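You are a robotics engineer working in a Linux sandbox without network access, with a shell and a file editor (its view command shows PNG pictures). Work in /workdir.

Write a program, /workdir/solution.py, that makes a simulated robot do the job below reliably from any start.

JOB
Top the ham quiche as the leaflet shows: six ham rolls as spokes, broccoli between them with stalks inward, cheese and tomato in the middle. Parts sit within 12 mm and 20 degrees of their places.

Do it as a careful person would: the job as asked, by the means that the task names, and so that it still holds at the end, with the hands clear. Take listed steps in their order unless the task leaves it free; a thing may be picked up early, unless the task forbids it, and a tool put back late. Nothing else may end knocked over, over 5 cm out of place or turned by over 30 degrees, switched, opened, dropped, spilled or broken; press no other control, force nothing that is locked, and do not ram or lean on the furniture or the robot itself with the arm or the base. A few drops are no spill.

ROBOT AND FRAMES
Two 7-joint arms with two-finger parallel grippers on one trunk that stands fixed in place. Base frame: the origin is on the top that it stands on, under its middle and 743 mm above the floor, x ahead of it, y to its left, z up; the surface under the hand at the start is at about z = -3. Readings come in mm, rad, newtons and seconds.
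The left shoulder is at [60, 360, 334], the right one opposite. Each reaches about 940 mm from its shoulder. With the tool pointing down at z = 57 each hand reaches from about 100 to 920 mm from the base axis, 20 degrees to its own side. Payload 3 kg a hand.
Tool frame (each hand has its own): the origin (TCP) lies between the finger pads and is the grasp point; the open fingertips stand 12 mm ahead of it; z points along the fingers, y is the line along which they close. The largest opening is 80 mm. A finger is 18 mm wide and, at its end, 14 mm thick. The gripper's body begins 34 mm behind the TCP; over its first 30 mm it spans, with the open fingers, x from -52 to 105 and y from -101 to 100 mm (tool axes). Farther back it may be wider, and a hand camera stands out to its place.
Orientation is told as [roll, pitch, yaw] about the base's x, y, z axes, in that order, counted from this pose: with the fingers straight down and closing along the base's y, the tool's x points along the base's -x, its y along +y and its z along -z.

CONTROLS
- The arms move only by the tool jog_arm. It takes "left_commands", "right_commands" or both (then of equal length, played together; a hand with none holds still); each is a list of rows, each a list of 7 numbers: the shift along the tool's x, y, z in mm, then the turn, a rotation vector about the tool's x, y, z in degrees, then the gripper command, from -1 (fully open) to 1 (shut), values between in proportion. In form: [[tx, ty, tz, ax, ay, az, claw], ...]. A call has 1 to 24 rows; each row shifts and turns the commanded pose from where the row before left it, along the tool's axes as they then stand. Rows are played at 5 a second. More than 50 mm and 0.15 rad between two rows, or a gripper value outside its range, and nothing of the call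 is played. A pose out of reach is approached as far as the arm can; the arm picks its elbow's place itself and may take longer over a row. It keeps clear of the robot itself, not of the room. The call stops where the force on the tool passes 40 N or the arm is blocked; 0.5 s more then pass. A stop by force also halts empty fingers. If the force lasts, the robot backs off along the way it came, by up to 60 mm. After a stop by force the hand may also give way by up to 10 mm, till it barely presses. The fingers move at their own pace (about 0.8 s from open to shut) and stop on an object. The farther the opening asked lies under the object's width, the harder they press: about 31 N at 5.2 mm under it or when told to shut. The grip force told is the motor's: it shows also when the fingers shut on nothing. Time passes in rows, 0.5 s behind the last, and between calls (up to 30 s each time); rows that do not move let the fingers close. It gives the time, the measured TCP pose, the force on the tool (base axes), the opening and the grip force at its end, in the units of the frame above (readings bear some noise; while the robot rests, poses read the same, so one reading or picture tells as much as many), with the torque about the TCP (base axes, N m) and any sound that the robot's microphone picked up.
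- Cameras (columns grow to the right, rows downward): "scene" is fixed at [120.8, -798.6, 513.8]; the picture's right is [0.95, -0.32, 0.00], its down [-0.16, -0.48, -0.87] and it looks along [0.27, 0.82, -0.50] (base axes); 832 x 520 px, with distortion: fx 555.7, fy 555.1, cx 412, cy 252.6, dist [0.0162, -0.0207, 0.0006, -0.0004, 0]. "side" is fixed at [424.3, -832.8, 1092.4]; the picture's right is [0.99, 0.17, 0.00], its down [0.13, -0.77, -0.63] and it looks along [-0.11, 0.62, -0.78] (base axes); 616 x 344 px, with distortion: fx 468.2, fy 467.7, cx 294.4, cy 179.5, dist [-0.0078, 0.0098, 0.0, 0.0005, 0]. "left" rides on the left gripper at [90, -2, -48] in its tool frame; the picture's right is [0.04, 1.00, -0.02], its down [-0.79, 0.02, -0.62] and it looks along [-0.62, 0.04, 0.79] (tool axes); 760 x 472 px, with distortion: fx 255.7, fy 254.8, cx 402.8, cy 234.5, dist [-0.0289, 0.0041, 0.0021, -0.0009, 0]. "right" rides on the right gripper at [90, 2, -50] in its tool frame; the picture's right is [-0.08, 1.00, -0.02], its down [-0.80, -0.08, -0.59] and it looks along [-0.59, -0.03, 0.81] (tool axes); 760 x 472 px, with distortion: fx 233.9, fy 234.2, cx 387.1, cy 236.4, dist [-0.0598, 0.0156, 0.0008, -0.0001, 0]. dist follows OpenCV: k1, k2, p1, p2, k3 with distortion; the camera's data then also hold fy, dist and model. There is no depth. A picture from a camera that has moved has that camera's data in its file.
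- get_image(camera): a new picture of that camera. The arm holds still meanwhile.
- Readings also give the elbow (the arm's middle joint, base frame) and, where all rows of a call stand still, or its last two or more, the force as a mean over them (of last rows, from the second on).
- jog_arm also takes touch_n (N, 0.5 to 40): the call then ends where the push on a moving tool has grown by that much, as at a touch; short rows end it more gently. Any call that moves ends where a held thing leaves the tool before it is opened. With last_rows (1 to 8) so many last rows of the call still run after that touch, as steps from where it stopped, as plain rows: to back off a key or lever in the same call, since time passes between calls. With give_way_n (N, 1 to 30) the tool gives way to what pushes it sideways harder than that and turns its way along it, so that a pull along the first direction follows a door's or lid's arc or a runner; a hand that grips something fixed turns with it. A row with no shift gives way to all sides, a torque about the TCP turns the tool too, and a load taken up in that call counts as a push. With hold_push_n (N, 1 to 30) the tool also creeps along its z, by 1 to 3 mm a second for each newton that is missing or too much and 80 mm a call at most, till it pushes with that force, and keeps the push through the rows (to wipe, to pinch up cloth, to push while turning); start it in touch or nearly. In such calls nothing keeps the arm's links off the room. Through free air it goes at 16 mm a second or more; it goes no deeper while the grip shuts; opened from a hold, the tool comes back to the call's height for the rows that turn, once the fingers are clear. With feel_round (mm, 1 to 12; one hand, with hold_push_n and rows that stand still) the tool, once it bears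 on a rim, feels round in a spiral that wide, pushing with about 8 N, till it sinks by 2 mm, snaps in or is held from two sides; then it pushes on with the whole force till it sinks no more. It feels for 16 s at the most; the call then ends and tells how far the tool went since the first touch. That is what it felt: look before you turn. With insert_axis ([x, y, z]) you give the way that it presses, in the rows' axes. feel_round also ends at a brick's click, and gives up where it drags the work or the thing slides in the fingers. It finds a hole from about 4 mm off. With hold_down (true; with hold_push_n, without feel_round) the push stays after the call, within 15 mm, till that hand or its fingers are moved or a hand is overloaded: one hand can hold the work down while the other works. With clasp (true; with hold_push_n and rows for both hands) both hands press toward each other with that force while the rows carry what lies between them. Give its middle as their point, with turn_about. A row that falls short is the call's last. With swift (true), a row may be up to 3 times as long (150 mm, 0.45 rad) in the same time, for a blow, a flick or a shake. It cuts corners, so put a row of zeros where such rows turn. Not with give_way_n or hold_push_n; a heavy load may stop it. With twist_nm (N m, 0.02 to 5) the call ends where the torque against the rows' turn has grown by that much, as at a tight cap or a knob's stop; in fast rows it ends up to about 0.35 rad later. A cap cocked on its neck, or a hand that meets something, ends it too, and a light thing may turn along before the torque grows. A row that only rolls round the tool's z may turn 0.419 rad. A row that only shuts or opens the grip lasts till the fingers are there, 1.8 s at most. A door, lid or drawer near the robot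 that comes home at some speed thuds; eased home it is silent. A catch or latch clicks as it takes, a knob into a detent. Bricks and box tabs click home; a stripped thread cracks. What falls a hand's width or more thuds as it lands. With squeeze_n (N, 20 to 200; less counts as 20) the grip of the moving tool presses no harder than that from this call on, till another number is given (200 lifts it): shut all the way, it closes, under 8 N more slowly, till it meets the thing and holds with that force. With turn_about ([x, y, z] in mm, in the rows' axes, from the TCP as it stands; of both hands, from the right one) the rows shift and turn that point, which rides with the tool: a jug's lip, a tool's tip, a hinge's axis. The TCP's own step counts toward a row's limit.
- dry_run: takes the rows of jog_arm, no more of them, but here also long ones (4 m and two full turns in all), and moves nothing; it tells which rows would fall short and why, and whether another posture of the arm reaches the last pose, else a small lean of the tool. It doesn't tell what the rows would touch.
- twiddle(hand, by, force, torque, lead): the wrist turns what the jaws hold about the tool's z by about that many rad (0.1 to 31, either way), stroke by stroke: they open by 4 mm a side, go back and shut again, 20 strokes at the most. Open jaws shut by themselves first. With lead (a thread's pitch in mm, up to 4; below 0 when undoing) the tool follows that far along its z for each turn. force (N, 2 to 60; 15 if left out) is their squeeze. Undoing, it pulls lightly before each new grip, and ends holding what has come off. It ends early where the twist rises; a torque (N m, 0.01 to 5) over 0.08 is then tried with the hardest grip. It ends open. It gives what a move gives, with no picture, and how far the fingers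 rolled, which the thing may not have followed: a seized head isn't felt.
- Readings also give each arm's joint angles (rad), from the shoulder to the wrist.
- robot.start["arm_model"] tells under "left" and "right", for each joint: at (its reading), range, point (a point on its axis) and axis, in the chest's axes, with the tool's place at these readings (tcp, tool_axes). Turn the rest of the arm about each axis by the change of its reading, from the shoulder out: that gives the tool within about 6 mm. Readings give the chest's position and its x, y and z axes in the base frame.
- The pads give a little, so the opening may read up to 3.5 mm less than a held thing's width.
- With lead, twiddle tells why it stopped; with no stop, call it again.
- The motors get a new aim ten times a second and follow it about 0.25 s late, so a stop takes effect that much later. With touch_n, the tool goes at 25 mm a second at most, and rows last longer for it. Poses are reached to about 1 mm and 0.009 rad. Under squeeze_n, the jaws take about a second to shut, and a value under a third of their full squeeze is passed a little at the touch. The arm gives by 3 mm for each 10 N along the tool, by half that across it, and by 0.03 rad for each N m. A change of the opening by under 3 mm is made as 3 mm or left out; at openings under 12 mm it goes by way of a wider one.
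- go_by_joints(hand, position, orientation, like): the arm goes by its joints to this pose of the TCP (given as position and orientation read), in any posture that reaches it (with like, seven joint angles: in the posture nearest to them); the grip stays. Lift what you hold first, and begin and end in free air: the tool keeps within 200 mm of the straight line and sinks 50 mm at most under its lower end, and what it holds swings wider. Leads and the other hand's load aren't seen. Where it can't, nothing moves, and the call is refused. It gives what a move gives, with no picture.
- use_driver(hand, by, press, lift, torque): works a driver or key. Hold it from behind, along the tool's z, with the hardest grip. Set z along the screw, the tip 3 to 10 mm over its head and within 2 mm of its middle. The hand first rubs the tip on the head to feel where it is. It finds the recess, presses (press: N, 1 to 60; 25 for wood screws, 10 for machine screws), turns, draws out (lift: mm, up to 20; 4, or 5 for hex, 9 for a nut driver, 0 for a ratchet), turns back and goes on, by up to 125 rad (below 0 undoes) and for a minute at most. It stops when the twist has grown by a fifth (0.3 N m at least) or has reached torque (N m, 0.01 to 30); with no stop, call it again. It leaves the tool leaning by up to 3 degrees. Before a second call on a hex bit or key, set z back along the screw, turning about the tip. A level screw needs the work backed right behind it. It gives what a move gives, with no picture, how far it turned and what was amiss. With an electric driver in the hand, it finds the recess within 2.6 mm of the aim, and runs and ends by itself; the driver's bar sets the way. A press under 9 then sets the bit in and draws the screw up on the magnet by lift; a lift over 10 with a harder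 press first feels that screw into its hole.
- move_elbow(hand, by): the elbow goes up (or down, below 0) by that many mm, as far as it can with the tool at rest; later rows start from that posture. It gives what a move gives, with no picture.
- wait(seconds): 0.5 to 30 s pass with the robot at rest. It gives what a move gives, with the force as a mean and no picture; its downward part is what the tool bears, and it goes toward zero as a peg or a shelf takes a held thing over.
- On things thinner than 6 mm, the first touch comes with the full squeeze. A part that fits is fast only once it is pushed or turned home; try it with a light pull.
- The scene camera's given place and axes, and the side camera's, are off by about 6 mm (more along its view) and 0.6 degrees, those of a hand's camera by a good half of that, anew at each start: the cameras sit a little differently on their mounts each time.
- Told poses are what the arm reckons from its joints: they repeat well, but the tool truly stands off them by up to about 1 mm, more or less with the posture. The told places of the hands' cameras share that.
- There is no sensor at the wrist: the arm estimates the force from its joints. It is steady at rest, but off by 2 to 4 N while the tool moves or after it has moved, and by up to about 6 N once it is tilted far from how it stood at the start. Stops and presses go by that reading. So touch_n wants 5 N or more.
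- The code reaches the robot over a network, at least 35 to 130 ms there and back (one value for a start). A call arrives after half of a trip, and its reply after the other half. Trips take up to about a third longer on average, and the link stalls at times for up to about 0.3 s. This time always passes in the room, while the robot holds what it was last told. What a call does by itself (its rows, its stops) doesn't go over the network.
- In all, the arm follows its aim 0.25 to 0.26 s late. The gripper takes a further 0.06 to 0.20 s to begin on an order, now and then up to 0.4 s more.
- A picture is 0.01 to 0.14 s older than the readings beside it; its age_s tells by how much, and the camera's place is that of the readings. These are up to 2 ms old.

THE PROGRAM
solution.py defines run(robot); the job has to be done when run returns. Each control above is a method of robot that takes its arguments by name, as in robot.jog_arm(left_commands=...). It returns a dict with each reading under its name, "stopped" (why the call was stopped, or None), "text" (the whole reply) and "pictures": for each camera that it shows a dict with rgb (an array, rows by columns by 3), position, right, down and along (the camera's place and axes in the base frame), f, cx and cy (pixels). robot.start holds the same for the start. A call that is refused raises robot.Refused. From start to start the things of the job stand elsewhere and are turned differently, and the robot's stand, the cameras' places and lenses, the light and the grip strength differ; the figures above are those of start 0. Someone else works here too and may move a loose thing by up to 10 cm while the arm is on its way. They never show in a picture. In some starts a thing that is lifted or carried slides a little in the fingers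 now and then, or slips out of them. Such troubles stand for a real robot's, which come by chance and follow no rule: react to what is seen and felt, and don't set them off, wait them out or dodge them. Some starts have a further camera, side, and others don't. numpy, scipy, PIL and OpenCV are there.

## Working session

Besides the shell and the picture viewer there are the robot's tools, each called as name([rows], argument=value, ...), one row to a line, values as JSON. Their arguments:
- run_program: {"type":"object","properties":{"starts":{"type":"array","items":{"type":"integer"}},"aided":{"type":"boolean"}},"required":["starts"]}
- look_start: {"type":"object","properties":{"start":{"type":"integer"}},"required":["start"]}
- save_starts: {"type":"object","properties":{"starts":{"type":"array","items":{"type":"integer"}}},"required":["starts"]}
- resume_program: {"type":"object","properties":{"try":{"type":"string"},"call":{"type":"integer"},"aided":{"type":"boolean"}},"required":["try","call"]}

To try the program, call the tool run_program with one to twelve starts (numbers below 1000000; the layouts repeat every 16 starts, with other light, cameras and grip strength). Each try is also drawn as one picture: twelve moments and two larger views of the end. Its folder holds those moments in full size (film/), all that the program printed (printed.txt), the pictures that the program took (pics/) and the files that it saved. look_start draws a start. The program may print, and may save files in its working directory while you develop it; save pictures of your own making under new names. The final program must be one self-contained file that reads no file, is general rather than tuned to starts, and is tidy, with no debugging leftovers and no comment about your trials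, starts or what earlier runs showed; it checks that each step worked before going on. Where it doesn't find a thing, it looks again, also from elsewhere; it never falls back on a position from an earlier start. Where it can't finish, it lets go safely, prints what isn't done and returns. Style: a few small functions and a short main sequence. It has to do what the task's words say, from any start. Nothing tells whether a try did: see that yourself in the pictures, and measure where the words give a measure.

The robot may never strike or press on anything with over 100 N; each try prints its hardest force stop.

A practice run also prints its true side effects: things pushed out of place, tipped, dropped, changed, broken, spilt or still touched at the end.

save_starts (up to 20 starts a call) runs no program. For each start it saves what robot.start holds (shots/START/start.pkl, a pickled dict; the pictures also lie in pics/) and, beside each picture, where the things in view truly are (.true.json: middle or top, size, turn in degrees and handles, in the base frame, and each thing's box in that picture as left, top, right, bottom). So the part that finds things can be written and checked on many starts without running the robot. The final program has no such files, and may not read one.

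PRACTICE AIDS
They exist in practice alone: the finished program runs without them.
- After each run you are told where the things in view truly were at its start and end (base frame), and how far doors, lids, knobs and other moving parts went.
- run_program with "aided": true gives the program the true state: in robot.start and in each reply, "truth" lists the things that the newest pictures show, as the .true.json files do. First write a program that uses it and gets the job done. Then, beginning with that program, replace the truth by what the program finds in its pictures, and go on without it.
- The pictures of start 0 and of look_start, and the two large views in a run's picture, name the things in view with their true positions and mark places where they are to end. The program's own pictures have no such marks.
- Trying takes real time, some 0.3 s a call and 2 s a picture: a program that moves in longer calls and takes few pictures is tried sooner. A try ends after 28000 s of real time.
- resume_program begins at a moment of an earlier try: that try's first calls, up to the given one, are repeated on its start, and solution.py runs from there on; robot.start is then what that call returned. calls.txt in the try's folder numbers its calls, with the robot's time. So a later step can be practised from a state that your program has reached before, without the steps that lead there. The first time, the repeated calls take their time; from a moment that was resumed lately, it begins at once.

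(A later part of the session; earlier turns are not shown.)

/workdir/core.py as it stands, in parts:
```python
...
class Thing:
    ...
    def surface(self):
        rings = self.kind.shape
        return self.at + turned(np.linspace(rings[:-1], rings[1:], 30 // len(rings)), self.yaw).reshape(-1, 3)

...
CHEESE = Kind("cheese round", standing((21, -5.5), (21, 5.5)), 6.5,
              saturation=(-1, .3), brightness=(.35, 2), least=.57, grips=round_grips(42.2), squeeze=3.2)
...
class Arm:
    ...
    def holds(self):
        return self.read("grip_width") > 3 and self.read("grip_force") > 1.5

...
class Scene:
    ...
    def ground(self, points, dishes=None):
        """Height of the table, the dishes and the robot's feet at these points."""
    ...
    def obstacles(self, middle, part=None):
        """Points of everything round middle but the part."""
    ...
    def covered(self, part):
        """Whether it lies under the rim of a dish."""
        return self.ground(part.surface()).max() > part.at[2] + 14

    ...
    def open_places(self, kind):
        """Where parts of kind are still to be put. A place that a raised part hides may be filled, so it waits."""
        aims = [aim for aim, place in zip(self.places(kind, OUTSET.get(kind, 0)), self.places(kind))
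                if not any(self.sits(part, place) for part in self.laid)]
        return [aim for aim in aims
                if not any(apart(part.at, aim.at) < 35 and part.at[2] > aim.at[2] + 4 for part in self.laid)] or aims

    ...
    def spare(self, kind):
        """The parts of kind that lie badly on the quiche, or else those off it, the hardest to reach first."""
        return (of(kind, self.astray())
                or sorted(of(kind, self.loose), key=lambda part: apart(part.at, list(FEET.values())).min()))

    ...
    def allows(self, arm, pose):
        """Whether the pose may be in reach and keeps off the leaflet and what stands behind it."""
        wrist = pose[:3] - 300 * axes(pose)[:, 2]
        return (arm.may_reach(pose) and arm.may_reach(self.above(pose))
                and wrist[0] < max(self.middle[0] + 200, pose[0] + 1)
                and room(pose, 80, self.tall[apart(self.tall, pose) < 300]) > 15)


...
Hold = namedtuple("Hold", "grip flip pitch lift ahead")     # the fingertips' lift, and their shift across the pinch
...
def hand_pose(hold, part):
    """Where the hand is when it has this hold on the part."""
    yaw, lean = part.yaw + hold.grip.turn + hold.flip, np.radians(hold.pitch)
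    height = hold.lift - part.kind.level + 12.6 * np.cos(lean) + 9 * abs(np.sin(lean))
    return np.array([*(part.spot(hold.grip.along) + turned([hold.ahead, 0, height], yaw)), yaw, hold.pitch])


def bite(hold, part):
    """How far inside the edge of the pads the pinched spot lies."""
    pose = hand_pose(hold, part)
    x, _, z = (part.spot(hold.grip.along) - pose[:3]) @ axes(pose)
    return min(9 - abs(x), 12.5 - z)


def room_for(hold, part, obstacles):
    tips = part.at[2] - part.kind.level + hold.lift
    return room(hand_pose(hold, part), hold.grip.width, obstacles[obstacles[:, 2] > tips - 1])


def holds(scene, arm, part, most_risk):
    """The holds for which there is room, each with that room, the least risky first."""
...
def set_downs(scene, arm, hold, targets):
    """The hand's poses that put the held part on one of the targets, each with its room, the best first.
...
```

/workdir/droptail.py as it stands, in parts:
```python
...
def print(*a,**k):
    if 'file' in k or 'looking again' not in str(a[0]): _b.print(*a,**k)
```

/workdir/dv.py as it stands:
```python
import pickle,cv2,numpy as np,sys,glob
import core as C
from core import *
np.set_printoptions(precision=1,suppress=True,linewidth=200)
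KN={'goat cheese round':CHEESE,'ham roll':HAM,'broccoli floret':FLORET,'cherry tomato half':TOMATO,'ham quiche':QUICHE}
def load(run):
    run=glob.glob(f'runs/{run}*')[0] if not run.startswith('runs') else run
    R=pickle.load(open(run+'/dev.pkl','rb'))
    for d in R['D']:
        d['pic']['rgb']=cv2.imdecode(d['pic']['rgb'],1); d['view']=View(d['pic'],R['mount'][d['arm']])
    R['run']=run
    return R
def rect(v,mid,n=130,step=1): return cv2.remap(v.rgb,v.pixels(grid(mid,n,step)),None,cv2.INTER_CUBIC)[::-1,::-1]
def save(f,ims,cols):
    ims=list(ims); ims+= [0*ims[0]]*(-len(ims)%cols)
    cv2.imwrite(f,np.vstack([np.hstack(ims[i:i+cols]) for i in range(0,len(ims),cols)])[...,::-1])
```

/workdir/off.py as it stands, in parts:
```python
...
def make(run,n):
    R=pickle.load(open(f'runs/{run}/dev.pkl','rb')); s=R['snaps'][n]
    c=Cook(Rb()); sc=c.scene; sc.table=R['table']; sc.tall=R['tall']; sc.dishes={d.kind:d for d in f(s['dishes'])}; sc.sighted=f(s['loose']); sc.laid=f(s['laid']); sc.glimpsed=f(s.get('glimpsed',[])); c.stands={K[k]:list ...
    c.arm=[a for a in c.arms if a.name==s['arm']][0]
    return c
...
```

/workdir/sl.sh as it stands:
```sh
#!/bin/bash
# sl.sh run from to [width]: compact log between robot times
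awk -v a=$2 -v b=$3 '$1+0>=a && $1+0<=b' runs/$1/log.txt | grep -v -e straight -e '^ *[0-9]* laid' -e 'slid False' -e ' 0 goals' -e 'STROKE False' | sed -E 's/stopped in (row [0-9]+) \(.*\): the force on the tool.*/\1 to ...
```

```bash
cd /workdir && python3 - <<'E'
from off import *
R=pickle.load(open('runs/052_start250/dev.pkl','rb')); print(list(R['snaps']))
c=make('052_start250',122); sc=c.scene; p=sc.spare(CHEESE)[0]
print(p.at,sc.covered(p))
for a in c.arms:
    H=holds(sc,a,p,99); print(a.name,len(H),H[:1])
    T=[(t,sc.obstacles(t.at,p)) for t in sc.open_places(CHEESE)]
    print([len(set_downs(sc,a,h,T)) for h,_ in H[:5]])
    h=Hold(CHEESE.grips[0],0,0,2.5,0); pose=hand_pose(h,p); ob=sc.obstacles(p.at,p)
    print(pose,bite(h,p),sc.allows(a,pose),room_for(h,p,ob))
    h=Hold(CHEESE.grips[0],0,0,5,0); pose=hand_pose(h,p)
    print(pose,bite(h,p),sc.allows(a,pose),room_for(h,p,ob))
g=sc.ground(p.surface()); print(g.min(),g.max(),(g==g.max()).mean())
E
sed -n '/^def set_downs/,/^def stopovers/p' core.py
```

```text
[122, 200]
[ 409.72826006 -513.73688578   11.13412115] False
left 0 []
[]
[ 409.72826006 -513.73688578   19.73412115    0.            0.        ] 3.900000000000002 False 0.6452958908417372
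[ 409.72826006 -513.73688578   22.23412115    0.            0.        ] 1.4000000000000021 False 21.570093694726744
right 0 []
[]
[ 409.72826006 -513.73688578   19.73412115    0.            0.        ] 3.900000000000002 True 0.6452958908417372
[ 409.72826006 -513.73688578   22.23412115    0.            0.        ] 1.4000000000000021 True 21.570093694726744
-3.411174743679382 6.588825256320618 0.75
def set_downs(scene, arm, hold, targets):
    """The hand's poses that put the held part on one of the targets, each with its room, the best first.

    Where the fingers do not fit between the neighbours, they stay just above them.
    """
    found = []
    for target, obstacles in targets:
        for turn in range(0, 360, max(target.kind.period, 30)):
            if not scene.allows(arm, hand_pose(hold, replace(target, yaw=target.yaw + turn))):
                continue
            for height in 1, 4, 7, 10, 13, 15:
                goal = replace(target, at=target.at + [0, 0, height], yaw=target.yaw + turn)
                if (free := room_for(hold, goal, obstacles)) > 3:
                    pose = hand_pose(hold, goal)
                    awkward = (abs(arm.twist(pose)) + 2 * apart(goal.at, scene.middle)) / 100
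                    found.append((15 / free + height / 2 + awkward, pose, free))
                    break
    return [(pose, free) for _, pose, free in sorted(found, key=lambda entry: entry[0])]


def stopovers(scene, arms, part):
```

```bash
cd /workdir; sed -n '464,476p' runs/052_start245/calls.txt; awk '$1>=484 && $1<=520' runs/052_start245/log.txt | cut -c1-250; ls runs/052_start245/pics | wc -l; ls runs/052_start245/pics | head -3; ls runs/052_start245; python3 - <<'E'
from dv import *
R=load('052_start245')
D=[d for d in R['D'] if 480<d['clock']<512]
for d in D: print(d['clock'],d['tag'],d['view'].eye)
save('a.png',[d['pic']['rgb'] for d in D[:1]]+[[d for d in R['D'] if 330<d['clock']<340][0]['pic']['rgb']],2)
E
```

```text
464 485.8 s dry_run
465 485.9 s dry_run
466 485.9 s dry_run
467 491.6 s jog_arm
468 491.7 s get_image
469 493.3 s jog_arm
470 495.3 s jog_arm
471 498.1 s jog_arm
472 503.4 s jog_arm
473 504.6 s jog_arm
474 506.9 s go_by_joints
475 507.0 s dry_run
476 510.5 s jog_arm
  485   straight [-0.5, -0.8, -0.4, 2.5, -0.3, 1.4, 0.3] 483.0 [0.1, -0.8, 0.0, 2.6, 0.0, 1.4, 0.1] None
  485 plan right c[14.0,-244.5,1.7]0(0.91) 1 targets risk 30 True 20 dry 0s 
  485 MOVE call 465 right c[14.0,-244.5,1.7]0(0.91) (0, 75) (0.0, 53.0, 2.5, 3.0) room 6.4 -> [274.0, 149.0, 43.0, 75.0, 53.0] room 3.9
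  495 TROUBLE in jog stopped in row 8 (right hand): the force on the tool passed its limit  
  507   straight [-0.1, 0.0, 1.0, 2.5, -0.0, 0.6, 0.9] 504.6 [0.9, -0.2, 0.0, 2.5, 0.0, 0.9, 0.9] None
306
000_left.json
000_left.png
000_right.json
calls.txt
dev.pkl
dry.txt
film
film.png
log.txt
pics
printed.txt
solution.py
491.6 pick [  42.5 -160.2  187.3]
511.9 survey [ 260.8 -286.7  383.3]
```

View /workdir/a.png

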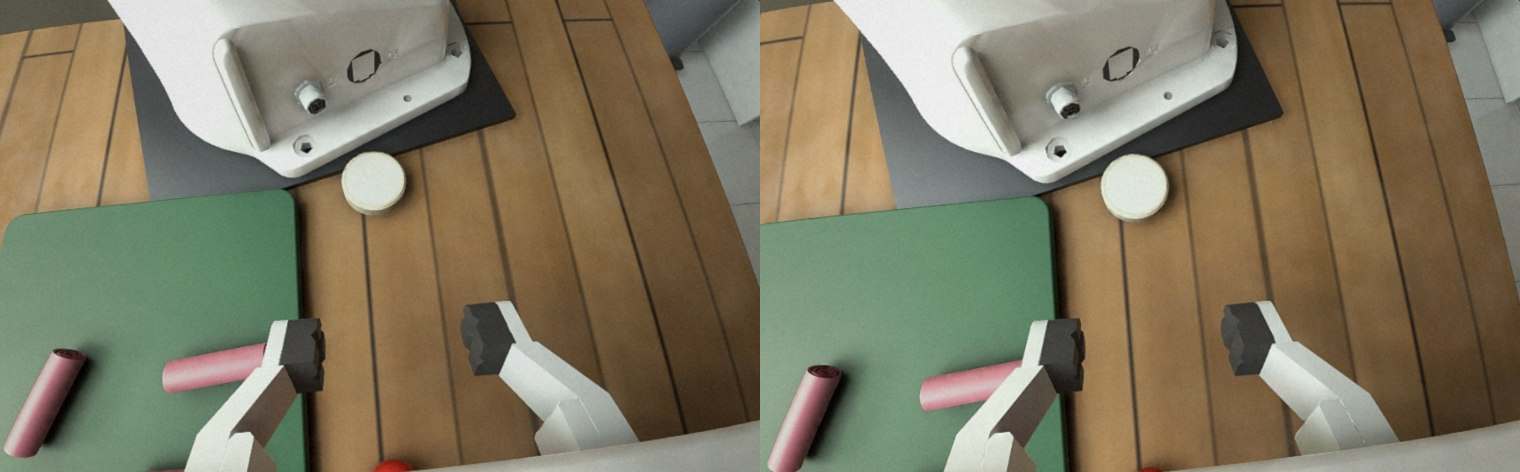

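```bash
cd /workdir && grep -A1 -E 'MOVE.*, (48|53)\.0, ' runs/04[0-8]_*/log.txt runs/052_*/log.txt | grep -v '^--' | sed -E 's/runs\///; s/\/log.txt//; s/\.0\b//g; s/, /,/g' | cut -c1-170 | head -40; echo; ./sl.sh 052_start254 560 1010 170 | grep -v -e ' plan ' | head -60
```

```text
040_start4:  608 MOVE call 378 left b[190.3,359.9,2.8]300(0.72) (0,90) (0,48,5,3) room 3.4 -> [313,235,19,270,48] room 7.8
040_start4-  618   low [192.9,361.5,14.4,391.4,48] err [1.1,-0,-0.6] F [-2,0.2,0.6] w 43.1 0.1 J [-0.1,0.3,-0.1,2.9,0.4,0.8,-0.1]
040_start5:  320 MOVE call 269 right c[12.6,-243.3,1.5]0(0.89) (0,75) (0,48,2.5,3) room 6.2 -> [273,151,40,75,48] room 5.9
040_start5-  331   low [13,-241.1,12.6,75,48] err [1,2,2.5] F [-0.3,-0.6,-0.6] w 48.1 0.1 J [0.7,0.4,0.7,3,-0.2,0.7,0.4]
041_start208:  397 MOVE call 254 left b[256.3,341.7,9.6]98(0.79) (5.5,10) (180,48,2.5,3) room 3.6 -> [386,37,51,190,48] room 3.9
041_start208-  407   low [256.2,344.4,18.7,288.3,48] err [0.2,0,0.9] F [1.2,0.8,3.1] w 31.5 0 J [0.4,0.3,0,2.8,-0.8,0.8,0]
041_start208: 1192 MOVE call 717 right t[193.1,-373.4,5.6]0(0.75) (0,135) (180,48,2.5,3) room 10.3 -> [319,40,58,435,48] room 16.6
041_start208- 1202   low [195.5,-375.8,14.7,315,48] err [-0.2,0.2,0.7] F [-1,-0.3,0.1] w 39.9 0.1 J [-0.3,0.3,-0.1,2.9,0.5,0.8,-0.1]
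041_start209:  355 MOVE call 221 left b[342.5,388.7,4.9]197(0.74) (5.5,-10) (180,48,5,3) room 2.4 -> [301,87,46,350,48] room 3.2
041_start209-  372   low [340.3,387.6,16.5,365.7,48] err [0.3,-0.5,1.4] F [-1.2,1.2,0.5] w 32.2 0 J [0.8,0.7,-0.7,2.4,0.5,1.2,-0.4]
041_start209:  875 MOVE call 514 right h[203.1,-223.4,10.4]120(0.89) (0,0) (0,48,5,3) room 4.4 -> [413,61,52,510,48] room 5.7
041_start209-  888   low [201.5,-220.5,22.5,120.5,48] err [0.1,0.5,0.2] F [0.1,0.6,2.5] w 23.6 0.1 J [1,0.3,0.2,2.9,-1,0.9,0.1]
041_start210:  505 MOVE call 295 left b[222.4,211.1,10.9]257(0.80) (0,90) (0,48,2.5,3) room 5.6 -> [328,185,21,270,48] room 6
041_start210-  515   low [225.2,210.5,20,347.4,48] err [-0.6,-0.2,0.1] F [-0.9,-0.5,-1.3] w 44.5 0.1 J [0.3,0.4,0.2,2.7,0.2,0.9,0.1]
041_start211:  524 MOVE call 300 right h[343.1,-397.6,8]34(0.81) (0,0) (0,10,5,-3) room 12.7 -> [407,-89,48,30,10] room 7.6
041_start211-  533   low [341.2,-399,19,33.3,10] err [0.5,1.2,0.9] F [0.9,1.5,0.7] w 31.3 0 J [0.1,0.2,-0.3,2.9,-0.4,0.1,-0.3]
041_start211:  908 MOVE call 535 right h[418.2,-148,24.5]150(0.56) (-10,0) (0,10,5,0) room 0.1 -> [361,-69,48,90,10] room 6.2
041_start211-  914 TROUBLE in pick the ham roll is not where it was 
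041_start211: 1251 MOVE call 774 right h[418.2,-147.8,24.5]150(0.55) (-10,0) (0,48,5,3) room 0.6 -> [416,-146,50,510,48] room 7.2
041_start211- 1260 TROUBLE in pick the ham roll is not where it was 
041_start211: 1462 MOVE call 919 right h[417.9,-148,24.5]150(0.58) (-10,0) (0,10,5,0) room 0.3 -> [361,-69,48,90,10] room 6
041_start211- 1473 TROUBLE in pick the ham roll is not where it was 
041_start211: 1605 MOVE call 1017 right h[418,-148,24.5]150(0.57) (0,0) (180,10,5,-3) room -0.5 -> [412,-144,48,510,10] room 7.1
041_start211- 1611 TROUBLE in pick the ham roll is not where it was 
041_start212:  583 MOVE call 357 left b[190.4,360.6,2.9]300(0.71) (0,90) (0,48,5,3) room 3.6 -> [312,238,20,270,48] room 7.8
041_start212-  593   low [192.7,362.2,14.5,391.4,48] err [-1.2,-0.6,-0] F [1,1.5,0.3] w 43.9 0.1 J [-0.1,0.3,-0.1,2.9,0.4,0.8,-0.1]
041_start213:  315 MOVE call 259 right c[13.3,-244.7,1.7]0(0.92) (0,75) (0,48,2.5,3) room 5.2 -> [271,150,40,105,48] room 5.9
041_start213-  326   low [13.8,-241.9,12.8,75,48] err [0.7,2.6,1.4] F [-1,-1.3,2.9] w 47 0 J [0.9,0.4,0.6,3,-0.1,0.7,0.3]
041_start214:  783 MOVE call 451 right t[205.8,-358.3,10.4]0(0.86) (0,0) (0,48,2.5,3) room 27.2 -> [338,30,53,60,48] room 16.3
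041_start214-  798   low [208.9,-358.3,19.5,0,48] err [-0.5,-0.3,0] F [0.8,-1.1,0.3] w 42.9 0 J [0.2,0.3,-0.2,2.9,0.1,0.8,-0.1]
041_start217:  570 MOVE call 350 left h[299.1,-222.2,17]161(0.87) (0,0) (0,0,5,-3) room 7.6 -> [316,48,56,210,0] room 7.6
041_start217-  586   low [301.1,-222.5,26.6,161.9,0] err [-0.3,0.7,0.3] F [0.7,0.6,0.9] w 26.5 0.1 J [1,0.7,0.1,1.9,-0.2,0.6,-2.2]
041_start219:  622 MOVE call 370 left b[281.4,515.7,9.9]211(0.68) (0,90) (0,48,2.5,3) room 3.5 -> [330,386,20,390,48] room 5.6
041_start219-  635   low [282.8,513,19,303.1,48] err [-0.3,0.6,-0.1] F [-1.9,-0.2,1.4] w 43.7 0.1 J [0.5,0.4,-0.7,2.8,-1,0.6,-0.2]
045_start209: 1324 MOVE call 831 right h[203.3,-223.3,10.6]120(0.86) (0,0) (0,48,5,3) room 4.4 -> [321,61,52,390,48] room 6.5
045_start209- 1337   low [201.6,-220.6,22.7,120.5,48] err [-0.3,0.6,0.2] F [-0.3,0.7,2.3] w 23.2 0 J [1,0.3,0.2,2.9,-1,0.9,0.1]
045_start211:  388 MOVE call 237 left b[190.1,168.3,2.6]286(0.63) (5.5,10) (0,48,5,3) room 1.6 -> [290,-115,44,190,48] room 3.5
045_start211-  402   low [192.7,160,14.2,295.4,48] err [0.3,-0.4,0.7] F [0.8,-0.5,4.7] w 31.6 0 J [1.5,0.5,-0.4,2.6,0.1,1,-0.2]
045_start213:  338 MOVE call 264 right c[12.5,-244.5,1.6]0(0.93) (0,75) (0,48,2.5,3) room 6.4 -> [271,150,40,105,48] room 5.9
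045_start213-  349   low [13.2,-242,12.7,75,48] err [0.9,2.6,2.2] F [-1.7,-1.6,1.9] w 48.8 0 J [0.8,0.4,0.6,3,-0.2,0.7,0.4]

  563   low [362.9,25,34.2,213.7,0] F [-0.9,0.9,2.2] w 14.9 0
  567 STROKE True left b[372.9,31.6,25.1]34(0.69) [363,25,34,214,0] [346,50]
  600 loose 1 q[306.2,48.2,12.6]0(1.00) p[305.2,317.8,14.1]0(0.69)
  628 380 left h[239.6,-238.5,8.1]5(0.84) (0,0) (180,0,5,0) room 7.1 -> [306,-8,47,630,0] room 7.7
  646   low [239.6,-238.7,17.7,185.4,0] F [-0.5,0.2,1] w 26 0
  647   grip 15.3 17.7 6.5
  660   low [306.1,-8.2,47.2,630,0] F [-0.3,2.2,1.4] w 17.7 6.6
  669 401 left h[245.5,-179.7,8.1]102(0.81) (0,0) (180,0,5,0) room 7.1 -> [355,76,49,210,0] room 20.1
  682   low [246.2,-180.5,17.7,282,0] F [-0.9,1.4,2] w 25.7 0.2
  683  fingers got no proper hold of the ham roll 
  721 loose -1 B[286.3,-223.2,-4.9]88(0.78) h[333.3,-251.2,8.1]151(0.83) h[304.2,-172,8.1]160(0.82) h[228.1,-235.7,8.1]101(0.81) h[261.7,-126.7,8.1]0(0.80) h[318.5,-104.9
  757 456 left h[228.1,-235.7,8.1]101(0.81) (10,0) (0,0,5,0) room 27.8 -> [345,70,49,210,0] room 24.9
  772   low [226.5,-225,17.7,101.2,0] F [-1,1.4,1.4] w 32.5 0.1
  773   grip 15.3 17.7 8.4
  785   low [345.2,70.4,49.2,210,0] F [0,1.8,1.8] w 17.7 8.3
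  808 482 right h[333.3,-251.2,8.1]151(0.83) (0,0) (0,0,5,-6) room 30 -> [263,73,47,150,0] room 7.5
  822   low [337.6,-253.4,17.7,150.6,0] F [-1.8,-1.8,1.2] w 32.9 0.1
  822 TROUBLE in jog row 1 touch
  861 loose -1 B[286,-223.3,-4.9]88(0.79) h[333.1,-251,8.1]150(0.84) h[304,-172.2,8.1]160(0.82) h[261.9,-126.8,8.1]0(0.80) h[318.3,-104.9,8.1]148(0.79) t[154.4,-267,-1.4]
  884 532 right h[333.1,-251,8.1]150(0.84) (-10,0) (180,0,5,0) room 30 -> [248,80,47,510,0] room 7.3
  896   low [342.3,-256.4,17.7,330.1,0] F [-1.8,1.3,0.5] w 32.5 0.1
  897   grip 15.3 17.7 8.8
  912   low [248.3,80.4,47.2,510,0] F [-2,-0.2,-0.8] w 17.7 8.6
  925 554 right h[304,-172.2,8.1]160(0.82) (0,0) (0,0,5,0) room 14.6 -> [305,104,47,90,0] room 6.1
  941   low [303.3,-171.8,17.7,160.2,0] F [-2.5,1.3,1.3] w 32.2 0
  942   grip 15.3 17.7 8.7
  953   low [305.3,103.6,47.2,90,0] F [-3.3,1.6,-0.6] w 17.4 8.4
  971 577 right h[261.9,-126.8,8.1]0(0.80) (0,0) (180,0,5,0) room 14.6 -> [354,19,47,510,0] room 7.2
  984   low [260.9,-126.6,17.7,180.1,0] F [-1.6,1.1,0.4] w 32.5 0.1
  985   grip 15.3 17.7 8.2
  995   low [354,19.5,47.2,510,0] F [-0.5,-0.2,2.1] w 17.7 8.7
```

```bash
cd /workdir && awk '$1>=821 && $1<=830' runs/052_start254/log.txt | cut -c1-200; grep -E 'MOVE.*\([0-9.]+, 53\.0, ' runs/0[345]*/log.txt | cut -c1-150; echo 254; awk '$1>=440 && $1<=610' runs/052_start254/log.txt | grep -v -e straight -e plan | sed -E 's/\.0\b//g; s/, /,/g; s/ J \[.*//' | cut -c1-230; echo 249; awk '$1>=400' runs/052_start249/log.txt | grep -B4 -A6 'fell short' | sed -E 's/\.0\b//g; s/, /,/g' | cut -c1-260; echo; grep -c LAG runs/052*/log.txt | tr '\n' ' '; grep -h LAG runs/052*/log.txt | cut -c1-200 | head -20
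```

```text
  822   low [337.6, -253.4, 17.7, 150.6, 0.0] err [-0.7, -0.3, 0.4] F [-1.8, -1.8, 1.2] w 32.9 0.1 J [0.4, 0.3, 0.2, 2.9, 1.0, -0.1, -3.0]
  822 TROUBLE in jog stopped in row 1 (right hand): the force on the tool passed its limit  
runs/037_start13/log.txt:  572 MOVE call 347 left b[175.1,406.0,8.2]66(0.80) (5.5, -10) (0.0, 53.0, 2.5, 3.0) room 10.7 -> [341.0, -58.0, 54.0, 290.0,
runs/052_start245/log.txt:  485 MOVE call 465 right c[14.0,-244.5,1.7]0(0.91) (0, 75) (0.0, 53.0, 2.5, 3.0) room 6.4 -> [274.0, 149.0, 43.0, 75.0, 53.
254
  441   low [236.7,47.4,35,180,20] err [0.3,-0.8,0.3] F [0.6,2.1,2.7] w 25.1 17.9
  454 laid [306.1,47.9] c0:0.8,1.7,0(0.87) b180:5.6,-0.2,1(0.72) b300:5.2,1.4,-6(0.72) b240:3.5,-1.1,1(0.72) b120:4.3,-0.4,0(0.68)
  454 MOVE call 279 left b[341.3,370.4,2.6]120(0.71) (5.5,0) (180,30,2.5,0) room 4.1 -> [340,107,36,240,30] room 3.6
  469   low [338.7,375.6,12,300.3,30] err [-0.4,0.4,-0] F [-0.3,0.9,0.8] w 31.9 0
  470   grip 0 24.8 17.2
  482   low [340.3,107.2,35.5,240,30] err [-0.3,-0,-1] F [0.4,1.1,1.2] w 24.8 16.7
  494 laid [306,47.9] c0:0.8,1.7,0(0.87) b180:5.3,-0.1,1(0.73) b240:3.4,-1.1,1(0.73) b300:5,1.5,-6(0.72) b60:2.6,0.7,-0(0.72) b120:4.5,-0.3,1(0.69)
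  494 SLIDE call 298 p[305.3,317.4,14.1]0(0.68) 0 goals []
  494 slid False
  494 MOVE call 300 left b[316.1,239.7,2.6]161(0.72) (8,-30) (180,20,5,-3) room 3 -> [380,46,52,150,20] room 3.9
  511   low [306.6,245.3,14,310.5,20] err [0.3,0.3,0.2] F [-0.5,0.7,1.2] w 30.4 0
  512   grip 0 20.8 17.7
  528   low [379.6,46.4,51.5,150,20] err [-0.3,-0.1,-0.9] F [0.5,1.7,0.2] w 20.8 17.8
  541 laid [306.2,48.2] c0:0.8,1.6,0(0.87) b240:3.6,-1.3,1(0.72) b60:2.5,0.7,-1(0.72) b180:5.6,-0.1,1(0.72) b300:5.2,1.3,-6(0.72) b0:7.2,-16.5,34(0.69) b120:4.1,-0.1,2(0.67)
  547 LEVELS 3 b[372.9,31.6,25.1]34(0.69)
  547 SLIDE call 326 p[305.3,317.4,14.1]0(0.68) 0 goals []
  547 slid False
  563   low [362.9,25,34.2,213.7,0] err [0.4,0,0.3] F [-0.9,0.9,2.2] w 14.9 0
  567 STROKE True left b[372.9,31.6,25.1]34(0.69) [363,25,34,214,0] [346,50]
  600 loose 1 q[306.2,48.2,12.6]0(1.00) p[305.2,317.8,14.1]0(0.69)
249
  576 plan left h[180,-195.2,16.6]157(0.84) 5 targets risk 7.5 True 15 dry 0s 
  576 MOVE call 395 left h[180,-195.2,16.6]157(0.84) (0,0) (180,10,5,-3) room 26.2 -> [361,133,57,270,10] room 7
  589   low [178.1,-194.2,27.6,336.4,10] err [-0.5,-0.3,0.6] F [1.5,-0.9,0.6] w 32.9 0 J [1.2,0.6,0.1,2,0.1,0.6,0.8]
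  590   grip 15.3 17.7 8.5
  591 TROUBLE in jog the left arm fell short ([179,-196,89,-24,10],[178,-194,43,-24,10],[1.19,0.59,0.15,2.05,0.1,0.62,0.82],"left joints allow a turn about the tool's z of: [0,-0.873]")
  596 TROUBLE in jog the left arm fell short ([179,-196,57,-24,10],[179,-196,89,-24,10],[1.07,0.5,0.27,2.06,0.01,0.7,0.89],"left joints allow a turn about the tool's z of: [0,-1.047]")
  608   straight [-0,-1,-0.7,2.5,-0.6,1.5,0.6] 605.9 [0.1,-0.8,0,2.6,0,1.4,0.1] None
  630 loose -1 B[249.9,-192,3.6]80(0.75) h[298.8,-221.9,16.6]161(0.85) h[303.3,-176.1,16.6]24(0.85) h[317.5,-121.8,16.6]162(0.85) h[181.3,-196.5,16.6]157(0.84) h[221.1,-105.4,16.6]166(0.84) t[237,-241.4,17.1]0(0.93)
  650 laid [360.5,74.3] c0:-0.3,-0.9,0(0.93) b60:4.6,0.7,-1(0.78) b240:3.1,-1.1,1(0.75) b300:3.4,1.1,-10(0.75) b180:2.2,-0.2,-1(0.74) b0:3.2,-0.3,-0(0.72) b120:3.1,1.3,0(0.68) h270:2.6,1.4,0(0.73)
  657   straight [0.2,0,0.7,2.5,0,0.6,0.9] 654.7 [0.9,-0.2,0,2.5,0,0.9,0.9] None
  665   straight [-0.2,-0.9,-0.6,2.5,-0.5,1.5,0.5] 662.8 [0.1,-0.8,0,2.6,0,1.4,0.1] None
  665 MOVE call 455 left h[181.3,-196.5,16.6]157(0.84) (-10,0) (0,0,5,0) room 26.3 -> [361,140,56,270,0] room 7

runs/052_start240/log.txt:1 runs/052_start242/log.txt:1 runs/052_start244/log.txt:0 runs/052_start245/log.txt:0 runs/052_start246/log.txt:0 runs/052_start247/log.txt:0 runs/052_start248/log.txt:0 runs/052_start249/log.txt:0 runs/052_start250/log.txt:0 runs/052_start253/log.txt:0 runs/052_start254/log.txt:0 runs/052_start263/log.txt:0   724 LAG 0.4 24 [4.1, 1.3, -0.4] ["right hand out of reach, approached as far as the arm can: row 23 (row 23: the arm would meet the robot's body; short by 4.0 mm and 0.0 rad)"]
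 1013 LAG 0.4 4 [-1.0, -3.2, 10.9] ["left hand out of reach, approached as far as the arm can: row 2 (row 2: the arm would meet the robot's body; short by 4.0 mm and 0.0 rad)"]
```

```bash
cd /workdir && awk '$1>=130 && $1<=900' runs/052_start248/log.txt | grep -v -e straight -e plan -e loose -e grip | sed -E 's/\.0\b//g; s/, /,/g; s/ J \[.*//; s/err \[[^]]*\] //' | cut -c1-200 | head -50; grep -c UNTW runs/052*/log.txt | sed 's/runs.052_start//; s/.log.txt//' | tr '\n' ' '
```

```text
  132 set up call 121 table -1.4 tall 1699 [[0.6,-2.2,-0.8,-0,0.5,-0.5],[-0.4,0.7,1.9,-0,-0.3,0.2]]
  132 laid [339.7,-103.2]
  132 MOVE call 124 right c[340.1,-515.5,12.7]0(0.86) (0,30) (0,-15,2.5,0) room 2.8 -> [340,-103,46,90,-15] room 5.5
  177   low [342.2,-513.6,23.2,30,-15] F [-1.5,-0.4,0.2] w 47.1 0.2
  190 TROUBLE in jog stopped in row 17 (right hand): the force on the tool changed by as mu 
  190   low [339.7,-103.2,46.1,90,-15] F [-1.3,-1,1.2] w 40.8 11.9
  200 laid [340.3,-104.5] c0:0.9,-2.2,0(0.88)
  200 laid [340.2,-104.5] c0:0.9,-2.2,0(0.87)
  212 MOVE call 149 left b[279.9,240.7,11.1]295(0.71) (5.5,0) (0,20,2.5,0) room 9.4 -> [306,-164,43,240,20] room 6.1
  222   low [282.6,235.8,20,296.3,20] F [0.3,0,0.5] w 36.3 0.1
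  235   low [306,-163.8,43.5,240,20] F [-0.2,-0.2,1.4] w 24.3 17.4
  247 laid [341,-104] c0:-0.5,-2.4,0(0.84) b240:4,0.9,-10(0.69)
  247 MOVE call 170 left b[273.3,195.3,11.1]204(0.64) (5.5,0) (180,20,2.5,0) room 18.3 -> [409,-104,43,180,20] room 4.1
  259   low [268.2,193,20,385.3,20] F [-0.1,-1.6,0.5] w 41.1 0.1
  277   low [409.5,-104,43.5,180,20] F [0.5,-1.3,0.9] w 24.6 18
  290 laid [341,-104.5] c0:-0.4,-2.2,0(0.85) b0:5.6,0.3,2(0.73) b240:3.8,0.8,-10(0.70)
  290 MOVE call 192 left b[335.6,125.9,12.6]261(0.69) (5.5,10) (0,20,5,-3) room 2.9 -> [373,-162,46,310,20] room 5.8
  306   low [335.1,123.4,24,270.8,20] F [-0.2,-1.4,1.7] w 31.8 0.1
  308 TROUBLE in pick the fingers got no proper hold of the broccoli floret 
  360 laid [341.5,-104.3] c0:-0.8,-2.1,0(0.84) b0:5.6,0.3,2(0.73) b240:4,0.7,-9(0.69)
  377 MOVE call 244 right b[164.6,246.8,7.1]68(0.65) (0,90) (0,-15,2.5,3) room 7.1 -> [272,153,21,210,-15] room 14.7
  390   low [159.8,248.3,15.6,163.4,-15] F [0.4,-2,1.8] w 45.9 0
  404   low [272.1,152.7,20.6,210,-15] F [-0.3,-2,0.8] w 35.7 20.2
  470 laid [341.3,-104.6] c0:-0.5,-2,0(0.86) b0:5.4,0.5,2(0.74) b240:3.7,0.7,-10(0.69)
  477 MOVE call 305 left b[277.3,154.7,11.1]113(0.73) (5.5,0) (180,10,2.5,0) room 18.2 -> [376,-45,43,240,10] room 4
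  487   low [275.1,160.1,19,293.4,10] F [1.7,-0.4,0.7] w 41.1 0
  500   low [375.5,-45.3,42.5,240,10] F [-0.6,-1.1,1.9] w 24.6 19.2
  511 laid [341.2,-104] c-7:-0.3,-2.4,-0(0.85) b53:3.5,7.8,-5(0.76) b-7:4.9,7.8,10(0.71) b233:3.7,8.1,-3(0.69)
  516 LEVELS 3 b[372.6,-48.8,33.6]48(0.76) b[406.1,-103.8,33.6]3(0.71) b[309.9,-159.5,33.6]230(0.69)
  516 MOVE call 332 left b[406.1,-103.8,33.6]3(0.71) (5.5,0) (180,0,5,3) room 6.2 -> [315,-44,44,293,0] room 7.5
  532   low [408.6,-103.7,42.7,183.1,0] F [1.2,-0.5,1.5] w 33 0
  545   low [315.3,-43.8,43.7,293.3,0] F [0.7,0.6,0.6] w 24.3 20.2
  553 laid [341.2,-104.4] c-7:-0.3,-2.2,-0(0.85) b53:3.7,7.7,-7(0.75) b233:3.6,8.2,-3(0.70) b113:1.1,0.5,-0(0.70)
  558 LEVELS 3 b[372.8,-49,33.6]47(0.75) b[310.1,-159.8,33.6]231(0.70)
  558 MOVE call 358 left b[372.8,-49,33.6]47(0.75) (5.5,10) (180,0,2.5,3) room 5.7 -> [381,-52,41,243,0] room 4.3
  573   low [374.9,-47.5,40.2,236.7,0] F [0.9,-0.3,1.7] w 32.4 0
  584   low [380.8,-52.1,41.2,243.3,0] F [1.3,-0.5,1.1] w 24.6 20.5
  595 laid [341.2,-104.2] c-7:-0.2,-2.3,-0(0.84) b53:4,0.1,-2(0.70) b233:3.6,8.1,-3(0.68) b113:1.2,0.7,0(0.66)
  600 LEVELS 3 b[310,-159.7,33.6]230(0.68)
  610 MOVE call 389 right b[310,-159.7,33.6]230(0.68) (5.5,0) (180,0,5,6) room 6.8 -> [304,-154,44,413,0] room 10.1
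  619   low [310.4,-159.3,42.7,410.5,0] F [0.2,-2.6,0] w 34.8 0
  630   low [303.9,-154.3,43.7,413.3,0] F [-0.4,-1.9,0.5] w 24 19.1
  639 laid [340.2,-104.3] c-7:0.9,-2.2,-0(0.88) b53:5,-1.1,-2(0.69) b233:2.6,1.3,1(0.68) b113:0.5,-0.8,0(0.68)
  639 SLIDE call 406 p[304.7,184.2,22.6]0(0.68) 0 goals []
  639 slid False
  666   low [341.9,121.8,20.5,242,0] F [0.5,-0.1,0.9] w 14.7 0.1
  671 STROKE True left b[336.3,111.2,11.4]242(0.69) [342,122,21,242,0] [307,141]
  720 laid [341.2,-104.4] c-7:-0.4,-2.1,-0(0.85) b233:3.6,0.1,-0(0.68) b53:4.2,0.2,-2(0.68) b113:1.3,0.6,-0(0.66)
  728 MOVE call 458 left b[312.3,116,11.1]302(0.74) (5.5,0) (0,0,5,-3) room 5 -> [367,-165,44,293,0] room 7.5
  737   low [313.7,113.6,20.2,302.2,0] F [0.4,-1.7,1.4] w 31.8 0.1
240:0 242:0 244:0 245:3 246:0 247:0 248:0 249:0 250:0 253:0 254:0 263:0 
```

```bash
cd /workdir
sed -n '394,408p' runs/052_start249/calls.txt | tr '\n' ';'; cat > solution.py <<'E'
import numpy as np
def run(robot):
    r=robot.start; print(r['text'][:900])
    g=1-15.3/40
    for i in range(4):
        r=robot.jog_arm(left_commands=[[0,0,0,0,0,0,g]]*2); print(r['clock'],r['left_position'],r['left_orientation'],r['left_wrist_force'],r['left_joint angles'],r['stopped'],'out of reach' in r['text'])
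    r=robot.jog_arm(left_commands=[[0,0,-10,0,0,0,g]]*2+[[0,0,0,0,0,0,g]]*2); print(r['clock'],r['left_position'],r['left_orientation'],r['stopped'],'out of reach' in r['text'])
E
```

```text
394 579.2 s dry_run;395 579.2 s dry_run;396 579.3 s dry_run;397 583.8 s jog_arm;398 583.9 s get_image;399 585.2 s jog_arm;400 588.9 s jog_arm;401 589.9 s jog_arm;402 590.8 s jog_arm;403 590.9 s dry_run;404 595.1 s jog_arm;405 595.9 s jog_arm;406 597.2 s jog_arm;407 598.1 s jog_arm;408 598.2 s dry_run;
```

resume_program(try="052_start249", call=402)

```text
start 249: the program ran to its end; ended at 596 s after 5 calls; force stops 0; side effects: ham roll is still touched; picture: runs/053_start249/film.png
truly, at the start (base frame, mm): ham quiche middle [362.0, 74.0, 23.0], turned -89.0 degrees; broccoli floret middle [404.0, 526.0, 8.0], turned -177.0 degrees; broccoli floret middle [329.0, 388.0, 12.0], turned 20.0 degrees; broccoli floret middle [349.0, 345.0, 12.0], turned 163.0 degrees; broccoli floret middle [391.0, 443.0, 12.0], turned 56.0 degrees; broccoli floret middle [432.0, 387.0, 12.0], turned 94.0 degrees; broccoli floret middle [414.0, 324.0, 12.0], turned -107.0 degrees; ham roll middle [222.0, -105.0, 17.0], turned -14.0 degrees; ham roll middle [224.0, -156.0, 17.0], turned -26.0 degrees; ham roll middle [180.0, -195.0, 17.0], turned 157.0 degrees; ham roll middle [317.0, -121.0, 17.0], turned -18.0 degrees; ham roll middle [304.0, -176.0, 17.0], turned 24.0 degrees; ham roll middle [299.0, -222.0, 17.0], turned 161.0 degrees; goat cheese round middle [286.0, -310.0, 16.0], turned 42.0 degrees; cherry tomato half middle [237.0, -241.0, 17.0], turned -174.0 degrees; quiche leaflet middle [586.0, -1.0, 132.0], turned -105.0 degrees
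truly, at the end (base frame, mm): ham quiche middle [362.0, 74.0, 23.0], turned -89.0 degrees; broccoli floret middle [424.0, 74.0, 34.0], turned 0.0 degrees; broccoli floret middle [394.0, 21.0, 34.0], turned -69.0 degrees; broccoli floret middle [329.0, 128.0, 34.0], turned 120.0 degrees; broccoli floret middle [300.0, 74.0, 34.0], turned 178.0 degrees; broccoli floret middle [393.0, 130.0, 34.0], turned 59.0 degrees; broccoli floret middle [329.0, 20.0, 34.0], turned -119.0 degrees; ham roll middle [222.0, -105.0, 17.0], turned -14.0 degrees; ham roll middle [361.0, 19.0, 33.0], turned 90.0 degrees; ham roll middle [183.0, -197.0, 51.0], turned 156.0 degrees; ham roll middle [317.0, -121.0, 17.0], turned -18.0 degrees; ham roll middle [304.0, -176.0, 17.0], turned 24.0 degrees; ham roll middle [299.0, -222.0, 17.0], turned 161.0 degrees; goat cheese round middle [361.0, 73.0, 32.0], turned 162.0 degrees; cherry tomato half middle [237.0, -241.0, 17.0], turned -174.0 degrees; ham board middle [252.0, -192.0, 4.0], turned -101.0 degrees
clock: 590.8
left_position: [177.5, -194.5, 42.7]
left_orientation: [0.002, 0.176, -0.412]
left_wrist_force: [0.3, 1.1, -0.3]
left_torque: [0.04, 0.07, 0.04]
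left_grip_width: 17.7
left_grip_force: 8.3
left_joint angles: [1.19, 0.588, 0.147, 2.049, 0.096, 0.623, 0.822]
left_elbow: [139.0, 130.0, 552.2]
left hand out of reach, approached as far as the arm can: row 2 (row 2: the arm would meet the robot's body; short by 15.0 mm and 0.0 rad)
right_position: [229.6, -651.9, 400.5]
right_orientation: [-0.004, 0.0, -1.046]
right_wrist_force: [-3.2, 0.4, 0.4]
right_torque: [-0.11, -0.43, -0.09]
right_grip_width: 80.0
right_grip_force: 0.0
right_joint angles: [-0.04, -1.014, -0.719, 2.496, -0.595, 1.536, 0.599]
right_elbow: [-176.9, -404.9, 554.0]
left joints allow a turn about the tool's z of: [0.0, -0.873]
chest position: [0.1, 0.1, 334.1]
chest axes: [[1.0, 0.0, 0.0], [0.0, 1.0, 0.0], [0.0, 0.
591.8 [177.5, -194.5, 42.5] [0.003, 0.176, -0.412] [0.3, 1.1, -0.2] [1.19, 0.588, 0.147, 2.049, 0.096, 0.623, 0.822] None False
592.7 [177.5, -194.5, 42.6] [0.003, 0.176, -0.412] [0.2, 1.1, -0.2] [1.19, 0.588, 0.147, 2.049, 0.096, 0.623, 0.822] None False
593.7 [177.5, -194.5, 42.5] [0.003, 0.176, -0.412] [0.3, 1.0, -0.2] [1.19, 0.588, 0.147, 2.049, 0.096, 0.623, 0.822] None False
594.6 [177.5, -194.5, 42.5] [0.003, 0.176, -0.412] [0.2, 1.1, -0.2] [1.19, 0.588, 0.147, 2.049, 0.096, 0.623, 0.822] None False
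596.0 [180.8, -196.3, 62.5] [0.003, 0.176, -0.412] None False
```

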